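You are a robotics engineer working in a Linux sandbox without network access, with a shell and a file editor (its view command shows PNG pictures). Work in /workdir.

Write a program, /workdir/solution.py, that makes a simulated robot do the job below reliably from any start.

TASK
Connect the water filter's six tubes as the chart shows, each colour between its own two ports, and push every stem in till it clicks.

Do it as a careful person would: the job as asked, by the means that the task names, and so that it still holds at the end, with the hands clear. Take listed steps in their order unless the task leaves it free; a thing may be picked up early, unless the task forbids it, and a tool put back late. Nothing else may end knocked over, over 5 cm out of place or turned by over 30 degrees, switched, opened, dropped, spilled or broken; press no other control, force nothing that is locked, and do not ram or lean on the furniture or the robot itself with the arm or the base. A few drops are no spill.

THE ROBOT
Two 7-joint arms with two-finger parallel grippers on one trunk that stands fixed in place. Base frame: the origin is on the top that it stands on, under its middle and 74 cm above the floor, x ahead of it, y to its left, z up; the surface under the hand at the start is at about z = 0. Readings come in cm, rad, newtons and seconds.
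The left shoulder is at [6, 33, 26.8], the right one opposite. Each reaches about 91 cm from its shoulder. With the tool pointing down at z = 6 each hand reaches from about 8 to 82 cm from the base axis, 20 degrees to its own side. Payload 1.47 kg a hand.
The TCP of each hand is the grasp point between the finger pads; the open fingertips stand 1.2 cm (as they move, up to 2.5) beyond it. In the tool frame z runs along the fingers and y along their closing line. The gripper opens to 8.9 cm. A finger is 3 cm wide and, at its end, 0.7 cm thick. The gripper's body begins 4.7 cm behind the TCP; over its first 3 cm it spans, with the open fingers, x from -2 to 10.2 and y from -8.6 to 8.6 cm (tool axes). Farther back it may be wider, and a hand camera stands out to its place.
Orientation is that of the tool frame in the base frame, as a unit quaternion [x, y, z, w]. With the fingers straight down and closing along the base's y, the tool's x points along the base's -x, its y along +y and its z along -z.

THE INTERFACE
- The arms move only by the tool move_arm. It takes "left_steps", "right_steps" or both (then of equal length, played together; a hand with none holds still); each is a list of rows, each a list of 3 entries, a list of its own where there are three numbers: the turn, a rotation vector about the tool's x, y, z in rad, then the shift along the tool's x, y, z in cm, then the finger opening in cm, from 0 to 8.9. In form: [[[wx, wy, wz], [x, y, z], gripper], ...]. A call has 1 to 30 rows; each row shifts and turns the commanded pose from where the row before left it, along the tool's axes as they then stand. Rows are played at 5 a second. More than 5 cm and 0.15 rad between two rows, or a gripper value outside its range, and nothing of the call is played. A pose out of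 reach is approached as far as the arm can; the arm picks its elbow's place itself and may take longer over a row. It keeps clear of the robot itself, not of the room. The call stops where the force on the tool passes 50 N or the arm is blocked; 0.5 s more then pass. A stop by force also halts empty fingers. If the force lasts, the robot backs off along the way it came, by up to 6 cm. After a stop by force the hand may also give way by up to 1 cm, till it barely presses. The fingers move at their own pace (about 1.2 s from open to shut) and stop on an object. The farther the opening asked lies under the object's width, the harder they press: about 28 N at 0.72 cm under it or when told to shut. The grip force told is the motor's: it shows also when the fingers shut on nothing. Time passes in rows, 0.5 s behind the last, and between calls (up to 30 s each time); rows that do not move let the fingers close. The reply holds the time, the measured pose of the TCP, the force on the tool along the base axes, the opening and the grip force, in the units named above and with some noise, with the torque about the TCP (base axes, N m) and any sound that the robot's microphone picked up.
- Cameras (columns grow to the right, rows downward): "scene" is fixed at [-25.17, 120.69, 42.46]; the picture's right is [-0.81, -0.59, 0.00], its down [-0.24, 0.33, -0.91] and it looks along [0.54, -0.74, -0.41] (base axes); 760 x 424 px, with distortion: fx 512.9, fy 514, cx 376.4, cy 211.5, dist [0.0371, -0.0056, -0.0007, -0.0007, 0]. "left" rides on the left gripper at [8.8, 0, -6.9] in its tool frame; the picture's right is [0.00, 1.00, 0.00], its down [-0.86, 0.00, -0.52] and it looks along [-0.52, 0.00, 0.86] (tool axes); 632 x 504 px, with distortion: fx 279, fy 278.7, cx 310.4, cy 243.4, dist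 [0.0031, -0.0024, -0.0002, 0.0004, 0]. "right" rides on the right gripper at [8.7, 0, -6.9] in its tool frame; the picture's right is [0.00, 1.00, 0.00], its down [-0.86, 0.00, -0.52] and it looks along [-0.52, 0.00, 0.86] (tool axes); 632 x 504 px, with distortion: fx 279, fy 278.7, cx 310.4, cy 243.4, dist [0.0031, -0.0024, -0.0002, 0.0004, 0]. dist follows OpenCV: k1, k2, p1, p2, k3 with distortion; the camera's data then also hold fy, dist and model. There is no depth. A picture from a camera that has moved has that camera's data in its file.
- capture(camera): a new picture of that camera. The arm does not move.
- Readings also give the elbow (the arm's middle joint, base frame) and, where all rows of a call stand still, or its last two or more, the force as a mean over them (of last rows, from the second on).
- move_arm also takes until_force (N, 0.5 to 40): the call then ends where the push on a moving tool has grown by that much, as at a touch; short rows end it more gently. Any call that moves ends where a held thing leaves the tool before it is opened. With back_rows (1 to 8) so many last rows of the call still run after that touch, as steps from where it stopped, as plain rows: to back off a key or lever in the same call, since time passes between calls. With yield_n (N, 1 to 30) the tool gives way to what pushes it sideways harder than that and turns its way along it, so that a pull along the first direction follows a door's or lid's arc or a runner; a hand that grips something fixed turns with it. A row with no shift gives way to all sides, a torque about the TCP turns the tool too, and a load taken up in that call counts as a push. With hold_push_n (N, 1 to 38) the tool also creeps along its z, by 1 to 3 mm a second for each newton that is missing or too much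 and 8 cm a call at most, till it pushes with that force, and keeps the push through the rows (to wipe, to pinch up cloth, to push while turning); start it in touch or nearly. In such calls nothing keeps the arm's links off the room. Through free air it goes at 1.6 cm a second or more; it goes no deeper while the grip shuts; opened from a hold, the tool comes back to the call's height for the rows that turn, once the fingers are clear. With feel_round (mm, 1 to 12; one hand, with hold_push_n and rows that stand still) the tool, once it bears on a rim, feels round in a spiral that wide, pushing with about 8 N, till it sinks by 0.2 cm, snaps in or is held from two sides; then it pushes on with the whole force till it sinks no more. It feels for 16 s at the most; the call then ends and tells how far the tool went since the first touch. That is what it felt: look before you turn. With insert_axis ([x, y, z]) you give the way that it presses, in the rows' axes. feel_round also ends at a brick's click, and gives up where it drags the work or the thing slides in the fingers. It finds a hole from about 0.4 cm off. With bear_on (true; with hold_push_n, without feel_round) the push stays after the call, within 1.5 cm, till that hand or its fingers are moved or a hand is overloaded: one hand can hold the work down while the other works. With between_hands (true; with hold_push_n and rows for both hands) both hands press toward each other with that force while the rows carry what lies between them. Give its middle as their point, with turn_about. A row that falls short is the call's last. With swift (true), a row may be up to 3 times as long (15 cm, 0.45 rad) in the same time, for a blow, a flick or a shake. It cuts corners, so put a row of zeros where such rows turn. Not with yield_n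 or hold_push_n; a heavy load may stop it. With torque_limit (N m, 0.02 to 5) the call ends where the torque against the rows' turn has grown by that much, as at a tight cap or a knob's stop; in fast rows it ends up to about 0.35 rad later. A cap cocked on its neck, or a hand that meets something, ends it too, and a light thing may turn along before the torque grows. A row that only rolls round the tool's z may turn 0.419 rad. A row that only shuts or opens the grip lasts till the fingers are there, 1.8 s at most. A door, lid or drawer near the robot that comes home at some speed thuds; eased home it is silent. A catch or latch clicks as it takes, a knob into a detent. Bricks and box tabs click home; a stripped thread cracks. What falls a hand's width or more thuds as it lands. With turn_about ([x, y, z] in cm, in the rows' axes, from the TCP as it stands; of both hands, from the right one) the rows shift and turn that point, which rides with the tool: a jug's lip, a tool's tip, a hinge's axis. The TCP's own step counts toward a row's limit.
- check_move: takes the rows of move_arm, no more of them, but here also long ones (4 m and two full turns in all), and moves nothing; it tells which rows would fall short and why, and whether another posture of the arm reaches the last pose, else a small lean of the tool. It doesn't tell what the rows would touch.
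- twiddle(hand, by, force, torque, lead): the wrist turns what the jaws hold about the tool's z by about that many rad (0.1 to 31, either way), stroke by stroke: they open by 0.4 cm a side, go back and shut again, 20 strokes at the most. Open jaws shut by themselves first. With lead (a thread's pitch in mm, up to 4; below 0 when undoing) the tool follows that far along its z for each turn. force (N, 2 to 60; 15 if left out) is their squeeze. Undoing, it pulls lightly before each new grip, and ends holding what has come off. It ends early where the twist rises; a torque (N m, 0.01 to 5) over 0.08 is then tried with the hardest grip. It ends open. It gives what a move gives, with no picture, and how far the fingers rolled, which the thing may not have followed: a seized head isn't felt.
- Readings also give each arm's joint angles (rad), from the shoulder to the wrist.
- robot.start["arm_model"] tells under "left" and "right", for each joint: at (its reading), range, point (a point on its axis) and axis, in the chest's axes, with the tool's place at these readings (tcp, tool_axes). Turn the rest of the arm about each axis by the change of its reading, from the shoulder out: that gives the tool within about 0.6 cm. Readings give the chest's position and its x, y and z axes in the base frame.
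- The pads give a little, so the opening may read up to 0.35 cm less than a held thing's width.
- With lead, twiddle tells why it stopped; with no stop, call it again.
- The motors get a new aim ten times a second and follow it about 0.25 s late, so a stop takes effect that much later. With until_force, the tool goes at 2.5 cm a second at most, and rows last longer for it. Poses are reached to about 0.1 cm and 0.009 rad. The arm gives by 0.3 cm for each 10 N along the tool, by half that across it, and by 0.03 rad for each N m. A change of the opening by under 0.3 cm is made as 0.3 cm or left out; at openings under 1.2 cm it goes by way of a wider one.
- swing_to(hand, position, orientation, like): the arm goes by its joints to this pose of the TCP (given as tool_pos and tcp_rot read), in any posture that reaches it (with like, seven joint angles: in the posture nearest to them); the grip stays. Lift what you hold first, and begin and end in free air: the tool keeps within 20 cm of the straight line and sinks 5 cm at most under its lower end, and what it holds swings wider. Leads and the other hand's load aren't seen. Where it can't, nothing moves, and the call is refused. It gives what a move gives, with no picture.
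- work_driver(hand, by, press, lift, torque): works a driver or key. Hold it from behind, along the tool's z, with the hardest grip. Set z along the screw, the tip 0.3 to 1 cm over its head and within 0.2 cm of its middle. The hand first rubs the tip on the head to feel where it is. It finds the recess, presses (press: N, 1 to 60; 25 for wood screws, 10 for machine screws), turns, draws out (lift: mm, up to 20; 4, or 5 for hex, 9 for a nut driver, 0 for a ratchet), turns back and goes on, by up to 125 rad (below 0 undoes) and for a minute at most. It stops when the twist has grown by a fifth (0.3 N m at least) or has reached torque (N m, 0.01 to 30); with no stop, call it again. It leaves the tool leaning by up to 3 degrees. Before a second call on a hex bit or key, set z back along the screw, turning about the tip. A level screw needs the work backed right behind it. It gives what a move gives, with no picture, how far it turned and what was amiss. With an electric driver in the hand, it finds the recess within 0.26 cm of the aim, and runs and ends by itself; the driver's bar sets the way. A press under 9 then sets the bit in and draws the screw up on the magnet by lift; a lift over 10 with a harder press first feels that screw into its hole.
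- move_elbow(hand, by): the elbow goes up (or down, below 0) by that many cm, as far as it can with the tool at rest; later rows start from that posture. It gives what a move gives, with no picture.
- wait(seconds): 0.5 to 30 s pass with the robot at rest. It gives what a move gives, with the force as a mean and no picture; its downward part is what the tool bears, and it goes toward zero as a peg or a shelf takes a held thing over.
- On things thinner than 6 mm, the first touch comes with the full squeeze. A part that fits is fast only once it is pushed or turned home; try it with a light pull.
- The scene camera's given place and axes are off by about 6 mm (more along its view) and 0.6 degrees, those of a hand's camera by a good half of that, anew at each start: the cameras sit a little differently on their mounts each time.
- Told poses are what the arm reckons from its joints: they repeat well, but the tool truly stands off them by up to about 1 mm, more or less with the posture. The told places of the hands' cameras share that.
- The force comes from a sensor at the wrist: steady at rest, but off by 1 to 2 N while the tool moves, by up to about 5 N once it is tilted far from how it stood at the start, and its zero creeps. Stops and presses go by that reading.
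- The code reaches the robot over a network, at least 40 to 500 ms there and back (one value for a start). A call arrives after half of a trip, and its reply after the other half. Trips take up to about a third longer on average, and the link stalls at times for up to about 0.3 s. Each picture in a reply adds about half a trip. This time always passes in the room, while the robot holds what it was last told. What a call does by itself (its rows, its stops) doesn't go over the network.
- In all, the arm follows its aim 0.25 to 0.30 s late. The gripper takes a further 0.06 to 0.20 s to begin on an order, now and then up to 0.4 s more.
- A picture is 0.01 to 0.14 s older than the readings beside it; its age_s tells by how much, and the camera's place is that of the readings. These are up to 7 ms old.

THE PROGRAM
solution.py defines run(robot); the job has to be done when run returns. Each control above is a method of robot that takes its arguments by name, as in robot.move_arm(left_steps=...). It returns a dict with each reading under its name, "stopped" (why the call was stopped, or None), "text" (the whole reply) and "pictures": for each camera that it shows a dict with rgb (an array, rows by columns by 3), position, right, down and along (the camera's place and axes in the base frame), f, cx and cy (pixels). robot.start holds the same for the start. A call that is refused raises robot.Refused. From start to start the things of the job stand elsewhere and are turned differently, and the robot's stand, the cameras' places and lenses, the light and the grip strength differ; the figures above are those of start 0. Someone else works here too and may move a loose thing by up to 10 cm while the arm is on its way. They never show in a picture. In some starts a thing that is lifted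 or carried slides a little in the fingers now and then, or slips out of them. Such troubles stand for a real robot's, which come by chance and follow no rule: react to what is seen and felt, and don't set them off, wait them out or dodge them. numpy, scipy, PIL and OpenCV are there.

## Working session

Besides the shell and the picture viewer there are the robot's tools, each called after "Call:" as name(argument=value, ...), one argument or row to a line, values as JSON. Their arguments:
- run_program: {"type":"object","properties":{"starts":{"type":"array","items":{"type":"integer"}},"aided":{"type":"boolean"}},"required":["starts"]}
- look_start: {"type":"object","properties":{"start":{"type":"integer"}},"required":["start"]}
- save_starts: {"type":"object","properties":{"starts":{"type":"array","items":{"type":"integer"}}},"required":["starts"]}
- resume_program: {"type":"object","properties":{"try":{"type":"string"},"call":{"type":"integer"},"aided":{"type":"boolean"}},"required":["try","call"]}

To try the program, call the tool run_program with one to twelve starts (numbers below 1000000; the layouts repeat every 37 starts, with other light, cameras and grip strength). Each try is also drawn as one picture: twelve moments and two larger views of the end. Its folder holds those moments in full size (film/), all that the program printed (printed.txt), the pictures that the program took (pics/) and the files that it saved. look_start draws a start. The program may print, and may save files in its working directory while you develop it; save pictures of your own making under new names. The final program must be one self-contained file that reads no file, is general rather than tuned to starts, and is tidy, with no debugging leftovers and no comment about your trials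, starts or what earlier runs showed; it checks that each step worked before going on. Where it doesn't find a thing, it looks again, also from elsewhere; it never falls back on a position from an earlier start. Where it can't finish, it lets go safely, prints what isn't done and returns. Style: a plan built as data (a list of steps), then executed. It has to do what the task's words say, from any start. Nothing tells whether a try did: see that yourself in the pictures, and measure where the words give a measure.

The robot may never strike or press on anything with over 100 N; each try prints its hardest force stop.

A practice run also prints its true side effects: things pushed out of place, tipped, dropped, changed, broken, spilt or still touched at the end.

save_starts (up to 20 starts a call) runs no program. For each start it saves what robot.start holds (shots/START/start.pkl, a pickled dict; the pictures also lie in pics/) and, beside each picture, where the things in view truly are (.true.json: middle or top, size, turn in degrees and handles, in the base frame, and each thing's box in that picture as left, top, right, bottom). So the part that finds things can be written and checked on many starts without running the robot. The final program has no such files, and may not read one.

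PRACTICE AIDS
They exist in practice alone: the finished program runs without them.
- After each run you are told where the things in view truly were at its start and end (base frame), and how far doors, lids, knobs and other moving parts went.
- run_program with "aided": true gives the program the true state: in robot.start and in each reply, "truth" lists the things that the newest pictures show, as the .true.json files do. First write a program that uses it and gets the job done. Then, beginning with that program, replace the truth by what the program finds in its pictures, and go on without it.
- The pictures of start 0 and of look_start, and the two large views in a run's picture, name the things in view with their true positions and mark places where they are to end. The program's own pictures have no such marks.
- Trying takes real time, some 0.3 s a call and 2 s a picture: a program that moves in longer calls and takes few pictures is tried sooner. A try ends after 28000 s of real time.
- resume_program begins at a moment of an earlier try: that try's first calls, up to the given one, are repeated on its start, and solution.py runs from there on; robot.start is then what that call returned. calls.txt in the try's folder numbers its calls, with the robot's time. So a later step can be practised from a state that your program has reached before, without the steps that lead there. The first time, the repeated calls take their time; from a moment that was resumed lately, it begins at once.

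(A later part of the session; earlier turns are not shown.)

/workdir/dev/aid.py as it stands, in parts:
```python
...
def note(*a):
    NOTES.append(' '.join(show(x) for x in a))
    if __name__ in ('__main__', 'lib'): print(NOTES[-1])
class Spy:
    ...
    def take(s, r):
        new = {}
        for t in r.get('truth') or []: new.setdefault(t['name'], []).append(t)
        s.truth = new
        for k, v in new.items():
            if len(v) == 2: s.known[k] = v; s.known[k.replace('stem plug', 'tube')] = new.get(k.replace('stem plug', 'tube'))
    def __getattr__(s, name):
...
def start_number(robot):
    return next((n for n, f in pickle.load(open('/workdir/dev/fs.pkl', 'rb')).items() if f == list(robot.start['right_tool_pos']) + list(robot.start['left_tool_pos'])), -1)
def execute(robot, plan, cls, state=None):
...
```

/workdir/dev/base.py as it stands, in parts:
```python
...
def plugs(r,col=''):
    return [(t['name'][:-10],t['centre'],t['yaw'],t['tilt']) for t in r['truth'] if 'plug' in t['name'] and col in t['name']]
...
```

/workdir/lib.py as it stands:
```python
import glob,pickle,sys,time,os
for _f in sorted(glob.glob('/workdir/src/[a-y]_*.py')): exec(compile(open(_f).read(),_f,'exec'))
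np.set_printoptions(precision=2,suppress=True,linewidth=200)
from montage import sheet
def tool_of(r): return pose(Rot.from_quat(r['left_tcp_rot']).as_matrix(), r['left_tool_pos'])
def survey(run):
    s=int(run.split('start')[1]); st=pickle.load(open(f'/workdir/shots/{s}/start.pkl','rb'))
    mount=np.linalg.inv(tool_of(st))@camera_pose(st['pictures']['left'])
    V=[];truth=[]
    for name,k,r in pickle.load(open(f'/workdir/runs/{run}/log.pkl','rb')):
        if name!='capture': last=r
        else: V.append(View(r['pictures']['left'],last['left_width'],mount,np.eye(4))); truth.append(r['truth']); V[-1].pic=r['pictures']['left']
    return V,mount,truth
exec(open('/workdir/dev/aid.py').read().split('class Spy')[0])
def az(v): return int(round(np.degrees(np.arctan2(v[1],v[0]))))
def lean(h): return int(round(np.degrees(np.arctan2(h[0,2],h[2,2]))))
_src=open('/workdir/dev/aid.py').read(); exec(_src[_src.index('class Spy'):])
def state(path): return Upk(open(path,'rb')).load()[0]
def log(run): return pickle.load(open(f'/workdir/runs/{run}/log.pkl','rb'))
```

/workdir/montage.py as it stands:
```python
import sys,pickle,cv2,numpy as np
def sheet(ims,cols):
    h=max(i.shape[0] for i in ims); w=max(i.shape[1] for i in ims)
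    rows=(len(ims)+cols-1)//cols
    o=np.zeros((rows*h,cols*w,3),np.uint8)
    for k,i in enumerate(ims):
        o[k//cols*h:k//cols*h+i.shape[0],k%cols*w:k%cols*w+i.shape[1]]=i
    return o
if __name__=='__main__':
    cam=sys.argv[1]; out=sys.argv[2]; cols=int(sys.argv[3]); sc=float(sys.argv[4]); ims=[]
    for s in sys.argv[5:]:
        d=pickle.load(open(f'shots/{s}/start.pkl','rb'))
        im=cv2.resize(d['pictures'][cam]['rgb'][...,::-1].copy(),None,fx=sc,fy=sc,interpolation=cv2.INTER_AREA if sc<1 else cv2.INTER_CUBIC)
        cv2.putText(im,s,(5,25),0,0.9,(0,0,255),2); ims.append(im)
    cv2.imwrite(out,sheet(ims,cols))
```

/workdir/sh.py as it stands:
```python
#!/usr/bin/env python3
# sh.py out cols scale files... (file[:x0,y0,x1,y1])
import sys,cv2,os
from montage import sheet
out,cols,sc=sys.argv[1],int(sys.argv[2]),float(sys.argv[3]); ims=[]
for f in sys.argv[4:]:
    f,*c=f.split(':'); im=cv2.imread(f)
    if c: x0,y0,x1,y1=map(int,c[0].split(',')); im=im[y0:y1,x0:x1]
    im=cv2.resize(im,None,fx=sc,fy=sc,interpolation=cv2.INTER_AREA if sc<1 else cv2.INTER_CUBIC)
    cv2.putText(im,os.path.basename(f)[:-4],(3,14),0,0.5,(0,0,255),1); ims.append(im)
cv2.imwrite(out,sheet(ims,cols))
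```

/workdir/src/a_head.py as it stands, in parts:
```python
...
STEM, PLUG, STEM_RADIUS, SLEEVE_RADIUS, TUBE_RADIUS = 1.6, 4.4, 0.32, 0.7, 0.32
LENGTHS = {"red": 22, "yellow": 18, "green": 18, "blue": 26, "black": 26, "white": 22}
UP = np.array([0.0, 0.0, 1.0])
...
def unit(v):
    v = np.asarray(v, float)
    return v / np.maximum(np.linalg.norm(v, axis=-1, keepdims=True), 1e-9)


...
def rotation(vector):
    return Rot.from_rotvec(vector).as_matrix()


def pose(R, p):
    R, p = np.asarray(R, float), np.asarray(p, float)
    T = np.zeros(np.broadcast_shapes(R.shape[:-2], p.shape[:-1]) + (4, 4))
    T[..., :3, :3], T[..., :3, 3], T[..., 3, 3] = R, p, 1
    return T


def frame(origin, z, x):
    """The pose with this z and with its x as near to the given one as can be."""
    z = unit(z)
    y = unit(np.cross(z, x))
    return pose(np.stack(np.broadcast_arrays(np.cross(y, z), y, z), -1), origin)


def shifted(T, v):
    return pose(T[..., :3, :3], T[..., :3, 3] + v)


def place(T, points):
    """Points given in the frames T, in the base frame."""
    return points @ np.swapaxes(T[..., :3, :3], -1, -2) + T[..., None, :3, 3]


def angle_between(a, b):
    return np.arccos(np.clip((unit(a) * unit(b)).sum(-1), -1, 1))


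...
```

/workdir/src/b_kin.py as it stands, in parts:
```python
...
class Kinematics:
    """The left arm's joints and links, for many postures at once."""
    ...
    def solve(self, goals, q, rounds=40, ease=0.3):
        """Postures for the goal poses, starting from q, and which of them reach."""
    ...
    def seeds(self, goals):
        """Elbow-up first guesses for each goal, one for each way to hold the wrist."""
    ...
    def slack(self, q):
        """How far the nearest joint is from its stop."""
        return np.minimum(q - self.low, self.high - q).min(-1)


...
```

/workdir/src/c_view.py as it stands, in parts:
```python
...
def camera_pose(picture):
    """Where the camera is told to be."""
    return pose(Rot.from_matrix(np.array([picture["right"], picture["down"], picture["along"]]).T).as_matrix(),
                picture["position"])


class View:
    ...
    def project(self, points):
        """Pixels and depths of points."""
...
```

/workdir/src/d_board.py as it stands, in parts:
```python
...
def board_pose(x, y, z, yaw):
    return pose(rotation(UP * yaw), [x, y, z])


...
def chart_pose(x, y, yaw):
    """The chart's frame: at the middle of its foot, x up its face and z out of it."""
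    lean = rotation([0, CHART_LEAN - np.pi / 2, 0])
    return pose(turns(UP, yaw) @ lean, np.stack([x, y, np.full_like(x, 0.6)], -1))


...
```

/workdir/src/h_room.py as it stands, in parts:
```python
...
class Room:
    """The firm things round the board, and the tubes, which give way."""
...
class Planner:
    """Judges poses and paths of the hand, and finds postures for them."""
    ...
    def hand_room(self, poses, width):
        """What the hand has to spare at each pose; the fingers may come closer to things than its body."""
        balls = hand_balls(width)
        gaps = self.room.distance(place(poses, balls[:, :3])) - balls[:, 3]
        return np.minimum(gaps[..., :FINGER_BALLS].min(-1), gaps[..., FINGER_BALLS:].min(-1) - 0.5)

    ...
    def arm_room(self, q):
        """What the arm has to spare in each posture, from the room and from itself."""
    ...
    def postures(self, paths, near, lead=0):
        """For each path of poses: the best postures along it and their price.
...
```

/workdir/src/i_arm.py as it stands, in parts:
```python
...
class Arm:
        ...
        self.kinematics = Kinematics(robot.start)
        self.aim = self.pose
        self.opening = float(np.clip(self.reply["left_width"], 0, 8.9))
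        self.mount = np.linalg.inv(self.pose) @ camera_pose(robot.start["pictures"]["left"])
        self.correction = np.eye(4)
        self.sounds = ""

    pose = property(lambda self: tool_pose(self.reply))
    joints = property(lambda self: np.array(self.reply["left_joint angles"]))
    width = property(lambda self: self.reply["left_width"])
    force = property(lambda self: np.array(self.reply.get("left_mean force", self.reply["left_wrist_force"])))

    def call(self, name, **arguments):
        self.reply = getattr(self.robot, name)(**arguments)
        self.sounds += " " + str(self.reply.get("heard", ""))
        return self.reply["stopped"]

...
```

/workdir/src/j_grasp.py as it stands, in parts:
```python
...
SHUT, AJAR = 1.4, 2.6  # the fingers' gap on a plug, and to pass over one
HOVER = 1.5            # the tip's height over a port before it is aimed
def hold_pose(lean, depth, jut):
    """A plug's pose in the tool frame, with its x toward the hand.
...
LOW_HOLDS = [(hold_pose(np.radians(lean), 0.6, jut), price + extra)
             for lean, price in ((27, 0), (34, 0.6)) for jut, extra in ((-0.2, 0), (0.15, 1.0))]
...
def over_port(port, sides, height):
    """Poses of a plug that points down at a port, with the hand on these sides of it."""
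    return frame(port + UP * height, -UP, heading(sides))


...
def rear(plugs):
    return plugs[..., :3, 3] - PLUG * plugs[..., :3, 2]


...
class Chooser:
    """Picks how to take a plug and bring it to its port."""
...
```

View /workdir/v/a.png

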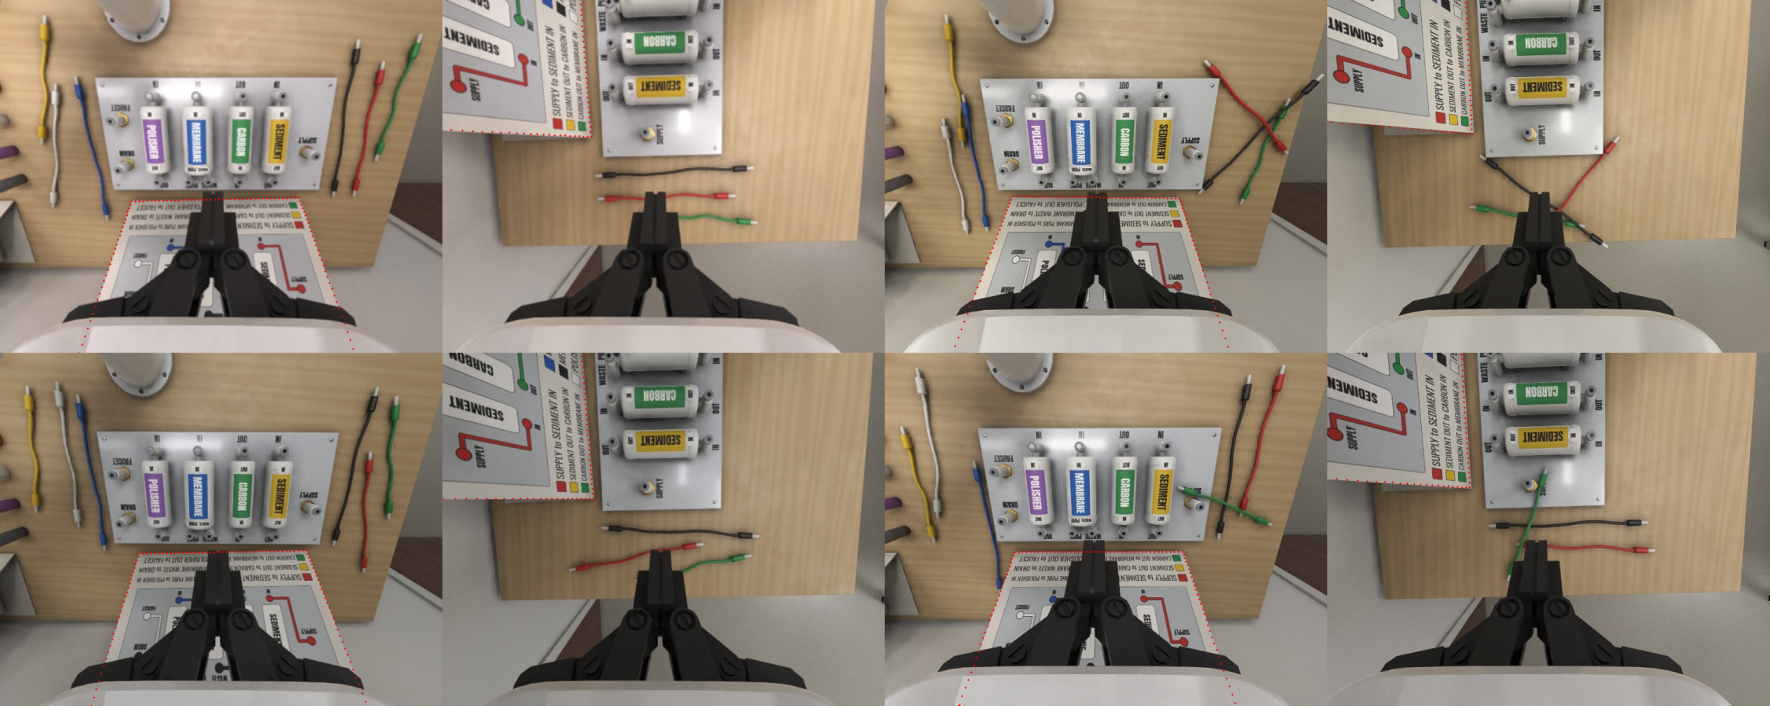

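```bash
cd /workdir && cat > dev/r3.py <<'EOF'
def both(c, a, b): return [('first_end', c, a, b), ('second_end', c, b, a)]
EXP = {5: both('green','membrane in','carbon out') + both('red','sediment in','supply'),
       13: both('yellow','carbon in','sediment out'),
       1: both('white','polisher out','faucet'), 0: both('blue','membrane pure','polisher in'), 2: both('blue','polisher in','membrane pure'),
       4: both('black','drain','membrane waste'), 8: both('white','faucet','polisher out'), 9: both('red','supply','sediment in'), 10: both('black','membrane waste','drain')}
def run(robot):
    execute(robot, [('make_room',), ('survey',)] + EXP[start_number(robot)], Aided)
EOF
cat > mock.py <<'EOF'
from lib import *
import json
class Mock:
    class Refused(Exception): pass
    def __init__(s,n):
        s.start=pickle.load(open(f'/workdir/shots/{n}/start.pkl','rb')); s.K=Kinematics(s.start); s.T=tool_of(s.start); s.q=np.array(s.start['left_joint angles']); s.w=8.9; s.clock=0
        s.mount=np.linalg.inv(s.T)@camera_pose(s.start['pictures']['left']); th={}
        for c in ('right','scene','left'):
            for t in json.load(open(glob.glob(f'/workdir/shots/{n}/pics/*{c}.true.json')[0]))['things']:
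                if 'corners' in t: th[t['name'].split()[0]]=np.array(t['corners'])
        s.plugs={}
        for c,k in th.items():
            a=k[0]; b=k[np.argmax(np.linalg.norm(k-a,axis=1))]; d=unit(b-a); s.plugs[c]=[frame(a-4.2*d,-d,UP),frame(b+4.2*d,d,UP)]
        s.held=None; s.job=None
    def truth(s):
        out=[]
        for c,P in s.plugs.items():
            out.append(dict(name=c+' tube',corners=[p[:3,3]-4.2*p[:3,2] for p in P]))
            for p in P: out.append(dict(name=c+' stem plug',centre=p[:3,3]-2.2*p[:3,2],yaw=np.degrees(np.arctan2(p[1,2],p[0,2]))+90,tilt=np.degrees(angle_between(p[:3,2],UP))))
        return out
    def reply(s,**k):
        if s.held: c,i,H=s.held; s.plugs[c][i]=s.T@H
        r=dict(s.start); r.update({'left_tool_pos':s.T[:3,3],'left_tcp_rot':Rot.from_matrix(s.T[:3,:3]).as_quat(),'left_joint angles':s.q,'left_width':s.w,'stopped':None,'text':'','clock':s.clock,'truth':s.truth()}); r.pop('pictures'); r.update(k); return r
    def move_arm(s,left_steps=(),right_steps=(),**k):
        s.clock+=0.2*len(left_steps)+0.8; heard=None
        for w,d,g in left_steps:
            assert np.linalg.norm(d)<=5 and np.linalg.norm(w)<=.15
            s.T=s.T@pose(rotation(w),d); q,ok=s.K.solve(s.T[None],s.q[None],8,0.05); s.q=q[0]
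            if g==0 and s.w>1.5:
                s.w=0
                for c,P in s.plugs.items():
                    for i,p in enumerate(P):
                        if np.linalg.norm(p[:3,3]-3*p[:3,2]-(s.T@[0,0,2,1])[:3])<2: s.held=(c,i,np.linalg.inv(s.T)@p); s.w=1.39
            elif g>0:
                s.w=g
                if s.held:
                    c,i,H=s.held; s.held=None; p=s.plugs[c][i]; o=s.plugs[c][1-i]
                    if o[2,3]<3 and p[2,3]>4:
                        b=rear(p); away=-unit(p[:3,0]*[1,1,0]); d=unit(0.8*away-0.6*UP)
                        s.plugs[c][1-i]=frame(b+UP*22.4,UP,away) if LENGTHS[c]<20 else frame(b+away*(LENGTHS[c]-2)+UP*(26-LENGTHS[c]+.5),d,UP)
        if s.held and 4<(s.T@s.held[2])[2,3]<4.75: heard='snap'
        return s.reply(heard=heard)
    def swing_to(s,hand,position,orientation,like):
        s.clock+=0.9+1.1*np.abs(np.array(like)-s.q).max(); s.T=pose(Rot.from_quat(orientation).as_matrix(),position); s.q=np.array(like); return s.reply()
    def wait(s,seconds): s.clock+=seconds+.3; return s.reply()
    def capture(s,camera):
        p=dict(s.start['pictures']['left']); C=s.T@s.mount; p.update(position=C[:3,3],right=C[:3,0],down=C[:3,1],along=C[:3,2]); return dict(pictures={camera:p},truth=s.truth())
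def find_board(v): return np.array([31.2,48,0,0.])
def calibrate(V,r): return board_pose(*r),np.eye(4)
import lib; lib.find_board=find_board; lib.calibrate=calibrate; lib.find_chart=lambda v,b: chart_pose(*np.array([46,47,0.]))
if __name__=='__main__':
    exec(open('/workdir/'+sys.argv[1]).read(),lib.__dict__); os.makedirs('/tmp/m',exist_ok=True); os.chdir('/tmp/m')
    for n in sys.argv[2:]: print('#####',n); lib.run(Mock(int(n)))
EOF
time python3 mock.py dev/r3.py 5 13 1 0 2>&1 | grep -v "probe\|push\|in hand\|plugs\|HEARD\|free\b" | cut -c1-260
```

```text
##### 5
== make_room at call 0 clock 0.00 real 0.00
== survey at call 2 clock 2.00 real 0.01
== first_end green membrane in carbon out at call 23 clock 29.30 real 0.30
Traceback (most recent call last):
  File "<string>", line 80, in execute
  File "/workdir/src/m_job.py", line 90, in first_end
    raise Trouble("no way to take it")
lib.Trouble: no way to take it

first_end ['green', 'membrane in', 'carbon out'] lib.Trouble: no way to take it
##### 13
== make_room at call 0 clock 0.00 real 0.00
== survey at call 2 clock 2.20 real 0.02
== first_end yellow carbon in sediment out at call 23 clock 29.12 real 0.42
first yellow carbon in 1.24 <[0.72 0.   4.72] z az0 pol34 x az0> <[ 9.05 19.03  0.68] z az160 pol90 x az160> <[39.8  53.    4.65] z az106 pol180 x az-75> [ 2.51 -0.88 -1.96  2.57 -0.42  1.28 -2.31] [ 0.09  0.03 -0.31  2.51 -0.84  0.83 -0.88]
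   closer 52.70 <[ 9.05 19.03  0.68] z az160 pol90 x az70>
== second_end yellow sediment out carbon in at call 65 clock 88.39 real 2.84
   closer 111.42 <[39.8  53.   31.44] z az0 pol0 x az90>
second yellow sediment out 2.04 <[-3.57  0.    3.5 ] z az180 pol62 x az-180> <[39.8  53.   31.44] z az0 pol0 x az-90> <[39.8  60.5   4.65] z az90 pol180 x az90> 0.00 [ 0.44  0.38 -0.24  2.5  -1.48  2.02 -0.32] [ 1.35 -1.39 -1.85  1.45 -0.37  1.78 -1.98]
all steps done
##### 1
== make_room at call 0 clock 0.00 real 0.00
== survey at call 2 clock 1.80 real 0.01
== first_end white polisher out faucet at call 23 clock 28.74 real 0.22
first white polisher out 1.44 <[0.72 0.   4.72] z az0 pol34 x az0> <[48.55  6.8   0.7 ] z az-15 pol90 x az165> <[39.8  35.4   4.65] z az111 pol180 x az75> [ 0.84  0.72  0.03  2.65  0.54 -1.18  0.12] [ 0.02  0.11 -0.42  2.38  0.56  1.13  0.54]
   closer 56.81 <[48.55  6.8   0.7 ] z az-15 pol90 x az-105>
== second_end white faucet polisher out at call 67 clock 95.40 real 1.97
   closer 123.75 <[34.62 16.08 13.54] z az-105 pol126 x az165>
second white faucet 1.27 <[2.4  0.   4.14] z az0 pol45 x az0> <[34.62 16.08 13.54] z az-105 pol126 x az-34> <[27.2  27.5   4.65] z az-37 pol180 x az-90> -0.71 [ 0.56  0.22 -0.39  2.04  0.37  1.65 -1.07] [ 1.06 -0.12 -0.25  2.7  -0.56  1.26 -0.38]
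all steps done
##### 0
== make_room at call 0 clock 0.00 real 0.00
== survey at call 2 clock 2.00 real 0.01
== first_end blue membrane pure polisher in at call 23 clock 28.96 real 0.24
first blue membrane pure 1.86 <[0.72 0.   4.72] z az0 pol34 x az0> <[22.9  18.45  0.7 ] z az-178 pol90 x az2> <[39.8  42.1   4.65] z az106 pol180 x az-75> [ 2.35 -1.   -2.03  2.22 -0.4   1.43 -2.3 ] [ 0.35  0.02 -0.26  2.5  -0.68  0.97 -0.72]
   closer 49.24 <[22.9  18.45  0.7 ] z az-178 pol90 x az92>
== second_end blue polisher in membrane pure at call 65 clock 86.19 real 2.48
   closer 105.67 <[33.59 65.28  9.54] z az105 pol126 x az15>
second blue polisher in 4.15 <[2.  0.  4.9] z az0 pol32 x az0> <[33.59 65.28  9.54] z az105 pol126 x az164> <[22.6  35.4   4.65] z az-61 pol180 x az-60> 0.74 [-0.   -0.04 -0.35  2.64  1.7  -0.45  0.26] [ 0.43  0.18  0.02  2.53  2.76 -0.95  2.85]
all steps done
real	0m39.896s
user	0m38.357s
sys	0m1.446s
```

```bash
cd /workdir && cat > t7.py <<'EOF'
from lib import *
st=pickle.load(open('shots/0/start.pkl','rb')); K=Kinematics(st); R=Room(board_pose(31.2,48,0,0),chart_pose(*np.array([46,47,0.]))); P=Planner(K,R); C=Chooser(P)
near=np.array(st['left_joint angles']); sides=np.radians(np.array([120,135,150,165,180,-165,-150,-135,-120,-105,-90,-75,0,75,90,105]))
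port='membrane in'
for hold,price in LOW_HOLDS+[(hold_pose(np.radians(l),0.6,j),0) for l,j in ((27,.5),(34,.5),(40,.3))]:
    tilted = over_port(R.ports[port], sides, 0) @ pose(rotation([0, np.radians(40), 0]), np.zeros(3))
    down = np.stack([shifted(tilted, UP * 27)] + [over_port(R.ports[port], sides, h) for h in (20, 9, HOVER, -STEM)], 1)@np.linalg.inv(hold)
    print(lean(hold)); print('room',P.hand_room(down[:,-1],AJAR)); print('end ',P.postures(down[:,-1:],near)[1]); print('path',P.postures(down,near,4)[1])
print(az(tilted[0,:3,2]),tilted[0,:3,2],tilted[0,:3,0])
g=frame([45,80,.7],[1,0,0],UP)
for hold,price in LOW_HOLDS: T=g@np.linalg.inv(hold); q,p=P.postures(T[None,None],near); print(P.hand_room(T,AJAR),p,P.arm_room(q[0]))
EOF
python3 t7.py
```

```text
27
room [-0.32 -0.22 -0.04  0.32  0.72  0.32 -0.04 -0.22 -0.32 -0.6  -0.81 -1.02 -0.91 -1.02 -0.81 -0.6 ]
end  [0.69 0.51 0.62 1.08  inf  inf  inf  inf  inf  inf 0.76 0.43 0.31 0.32 0.46 0.68]
path [ inf  inf  inf  inf  inf  inf  inf  inf  inf  inf  inf  inf 0.33 0.33 0.48 0.72]
27
room [-0.15  0.11  0.24  0.52  0.87  0.52  0.24  0.11 -0.15 -0.33 -0.5  -0.73 -0.63 -0.73 -0.5  -0.33]
end  [0.67 0.48 0.61 1.05  inf  inf  inf  inf  inf  inf 0.75 0.42 0.3  0.31 0.45 0.67]
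path [ inf  inf  inf  inf  inf  inf  inf  inf  inf  inf  inf  inf 0.32 0.32 0.46 0.71]
34
room [-0.32  0.03  0.18  0.47  0.84  0.47  0.18  0.03 -0.32 -0.45 -0.8  -1.08 -0.91 -1.08 -0.8  -0.45]
end  [0.78 0.94 0.96 1.32  inf  inf  inf  inf  inf  inf 0.89 0.92 0.16 0.16 0.26 0.45]
path [0.82  inf  inf  inf  inf  inf  inf  inf  inf  inf  inf  inf 0.17 0.16 0.27 0.47]
34
room [ 0.    0.24  0.49  0.72  1.03  0.72  0.49  0.24  0.   -0.29 -0.52 -0.78 -0.62 -0.78 -0.52 -0.29]
end  [0.76 0.91 0.9  1.28  inf  inf  inf  inf  inf  inf 0.82 0.87 0.16 0.15 0.25 0.44]
path [0.81  inf  inf  inf  inf  inf  inf  inf  inf  inf  inf  inf 0.17 0.16 0.26 0.46]
27
room [ 0.17  0.39  0.56  0.78  1.07  0.78  0.56  0.39  0.17 -0.02 -0.18 -0.42 -0.33 -0.42 -0.18 -0.02]
end  [0.64 0.45 0.6  1.03  inf  inf  inf  inf  inf 1.5  0.73 0.42 0.29 0.3  0.44 0.66]
path [ inf  inf  inf  inf  inf  inf  inf  inf  inf  inf  inf  inf 0.31 0.32 0.45 0.69]
34
room [ 0.26  0.51  0.81  1.    1.26  1.    0.81  0.51  0.26 -0.01 -0.23 -0.47 -0.32 -0.47 -0.23 -0.01]
end  [0.75 0.88 0.83 1.24  inf  inf  inf  inf  inf  inf 0.81 0.82 0.15 0.15 0.24 0.43]
path [0.8   inf  inf  inf  inf  inf  inf  inf  inf  inf  inf  inf 0.17 0.16 0.25 0.45]
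40
room [ 0.12  0.44  0.74  1.01  1.27  1.01  0.74  0.44  0.12 -0.25 -0.47 -0.7  -0.49 -0.7  -0.47 -0.25]
end  [0.58 1.07  inf  inf  inf  inf  inf  inf  inf  inf  inf 1.23 0.12 0.1  0.14 0.29]
path [0.6  1.05  inf  inf  inf  inf  inf  inf  inf  inf  inf  inf 0.13 0.1  0.15 0.3 ]
120 [-0.32  0.56 -0.77] [-0.38  0.66  0.64]
0.15821342529796423 [0.32] [9.86]
0.15821342529796378 [0.33] [9.95]
0.17459318345749864 [0.22] [3.54]
0.17459318345749864 [0.22] [3.54]
```

```bash
cd /workdir && cat >> t7.py <<'EOF'
hold=LOW_HOLDS[1][0]
for side in (150,165):
  for h in (-1.6,1.5,5,9,14,20):
    T=over_port(R.ports[port],np.radians([side]),h)@np.linalg.inv(hold); S=K.seeds(T)[0]; q,ok=K.solve(np.repeat(T,len(S),0),S); k=np.argmax(np.where(ok,np.minimum(P.arm_room(q),10*K.slack(q)),-99))
    print(side,h,q[k],ok[k],P.arm_room(q)[k].round(1),K.slack(q)[k].round(2))
EOF
python3 t7.py | tail -12; python3 sh.py v/a.png 2 2.0 runs/010_start3/pics/018_left.png:100,40,480,330 runs/010_start20/pics/025_left.png:100,40,480,330
```

```text
150 -1.6 [-1.2  -0.07 -0.26  2.78 -2.5  -0.73 -2.52] True 4.4 0.38
150 1.5 [-1.26 -0.18 -0.16  2.75 -2.57 -0.83 -2.38] True 4.4 0.41
150 5 [-1.32 -0.28 -0.07  2.7  -2.61 -0.95 -2.27] True 4.2 0.44
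150 9 [-1.35 -0.37 -0.02  2.64 -2.64 -1.09 -2.18] True 2.5 0.41
150 14 [-0.79 -1.2  -0.33  2.84  0.16  1.42  1.68] True 4.7 0.32
150 20 [-0.72 -1.16 -0.31  2.66  0.18  1.54  1.76] True 7.0 0.5
165 -1.6 [-1.26 -0.21 -0.28  2.9  -2.46 -0.67 -2.39] True 3.1 0.26
165 1.5 [-1.33 -0.32 -0.16  2.86 -2.53 -0.78 -2.22] True 3.0 0.3
165 5 [-1.39 -0.42 -0.06  2.81 -2.57 -0.91 -2.1 ] True 2.2 0.35
165 9 [-0.99 -1.39 -0.24  3.06  0.23  1.35  1.79] True 1.2 0.1
165 14 [-0.93 -1.35 -0.23  2.91  0.22  1.43  1.87] True 4.1 0.25
165 20 [-0.84 -1.29 -0.22  2.73  0.22  1.51  1.96] True 5.8 0.43
```

View /workdir/v/a.png

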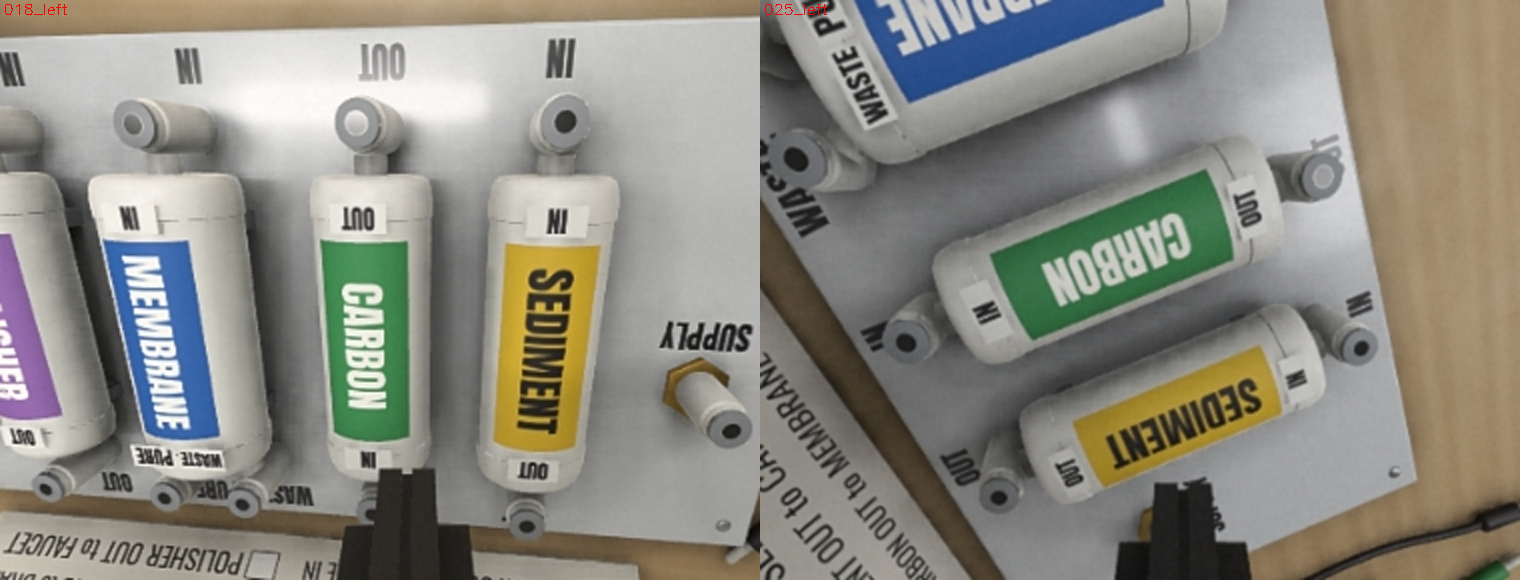

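```bash
cd /workdir && cat > t8.py <<'EOF'
from lib import *
ims=[]
V,m,_=survey('010_start20'); r=find_board(V[2]); b,c=calibrate(V[2:9],r)
for k in (3,4,6,8):
    v=V[k]; S=3; im=cv2.resize(v.rgb[...,::-1].astype(np.uint8),None,fx=S,fy=S,interpolation=cv2.INTER_CUBIC)
    a=np.linspace(0,2*np.pi,50)
    for y,r in [(12.5, 2.6), (5.0, 2.6), (-3.8, 3.2), (-12.6, 2.6)]:
        for x,rr,col in ((6.9,r-0.6,(0,0,255)),(6.3,r,(255,0,0))):
          for sx in (-1,1):
            pts=np.c_[np.full(50,sx*x),y+rr*np.cos(a),1.1+0.15+r+rr*np.sin(a)]
            for p in v.project(place(b,pts))[0]: cv2.circle(im,tuple(int(round((x+.5)*S-.5)) for x in p),1,col,-1)
    cx,cy=((v.project(place(b,np.array([[0,0,5.]])))[0][0])*S).astype(int); x0=np.clip(cx-450,0,632*S-900); y0=np.clip(cy-300,0,504*S-600); ims.append(im[y0:y0+600,x0:x0+900])
cv2.imwrite('v/a.png',sheet(ims,2))
EOF
python3 t8.py
```

```text
(no output)
```

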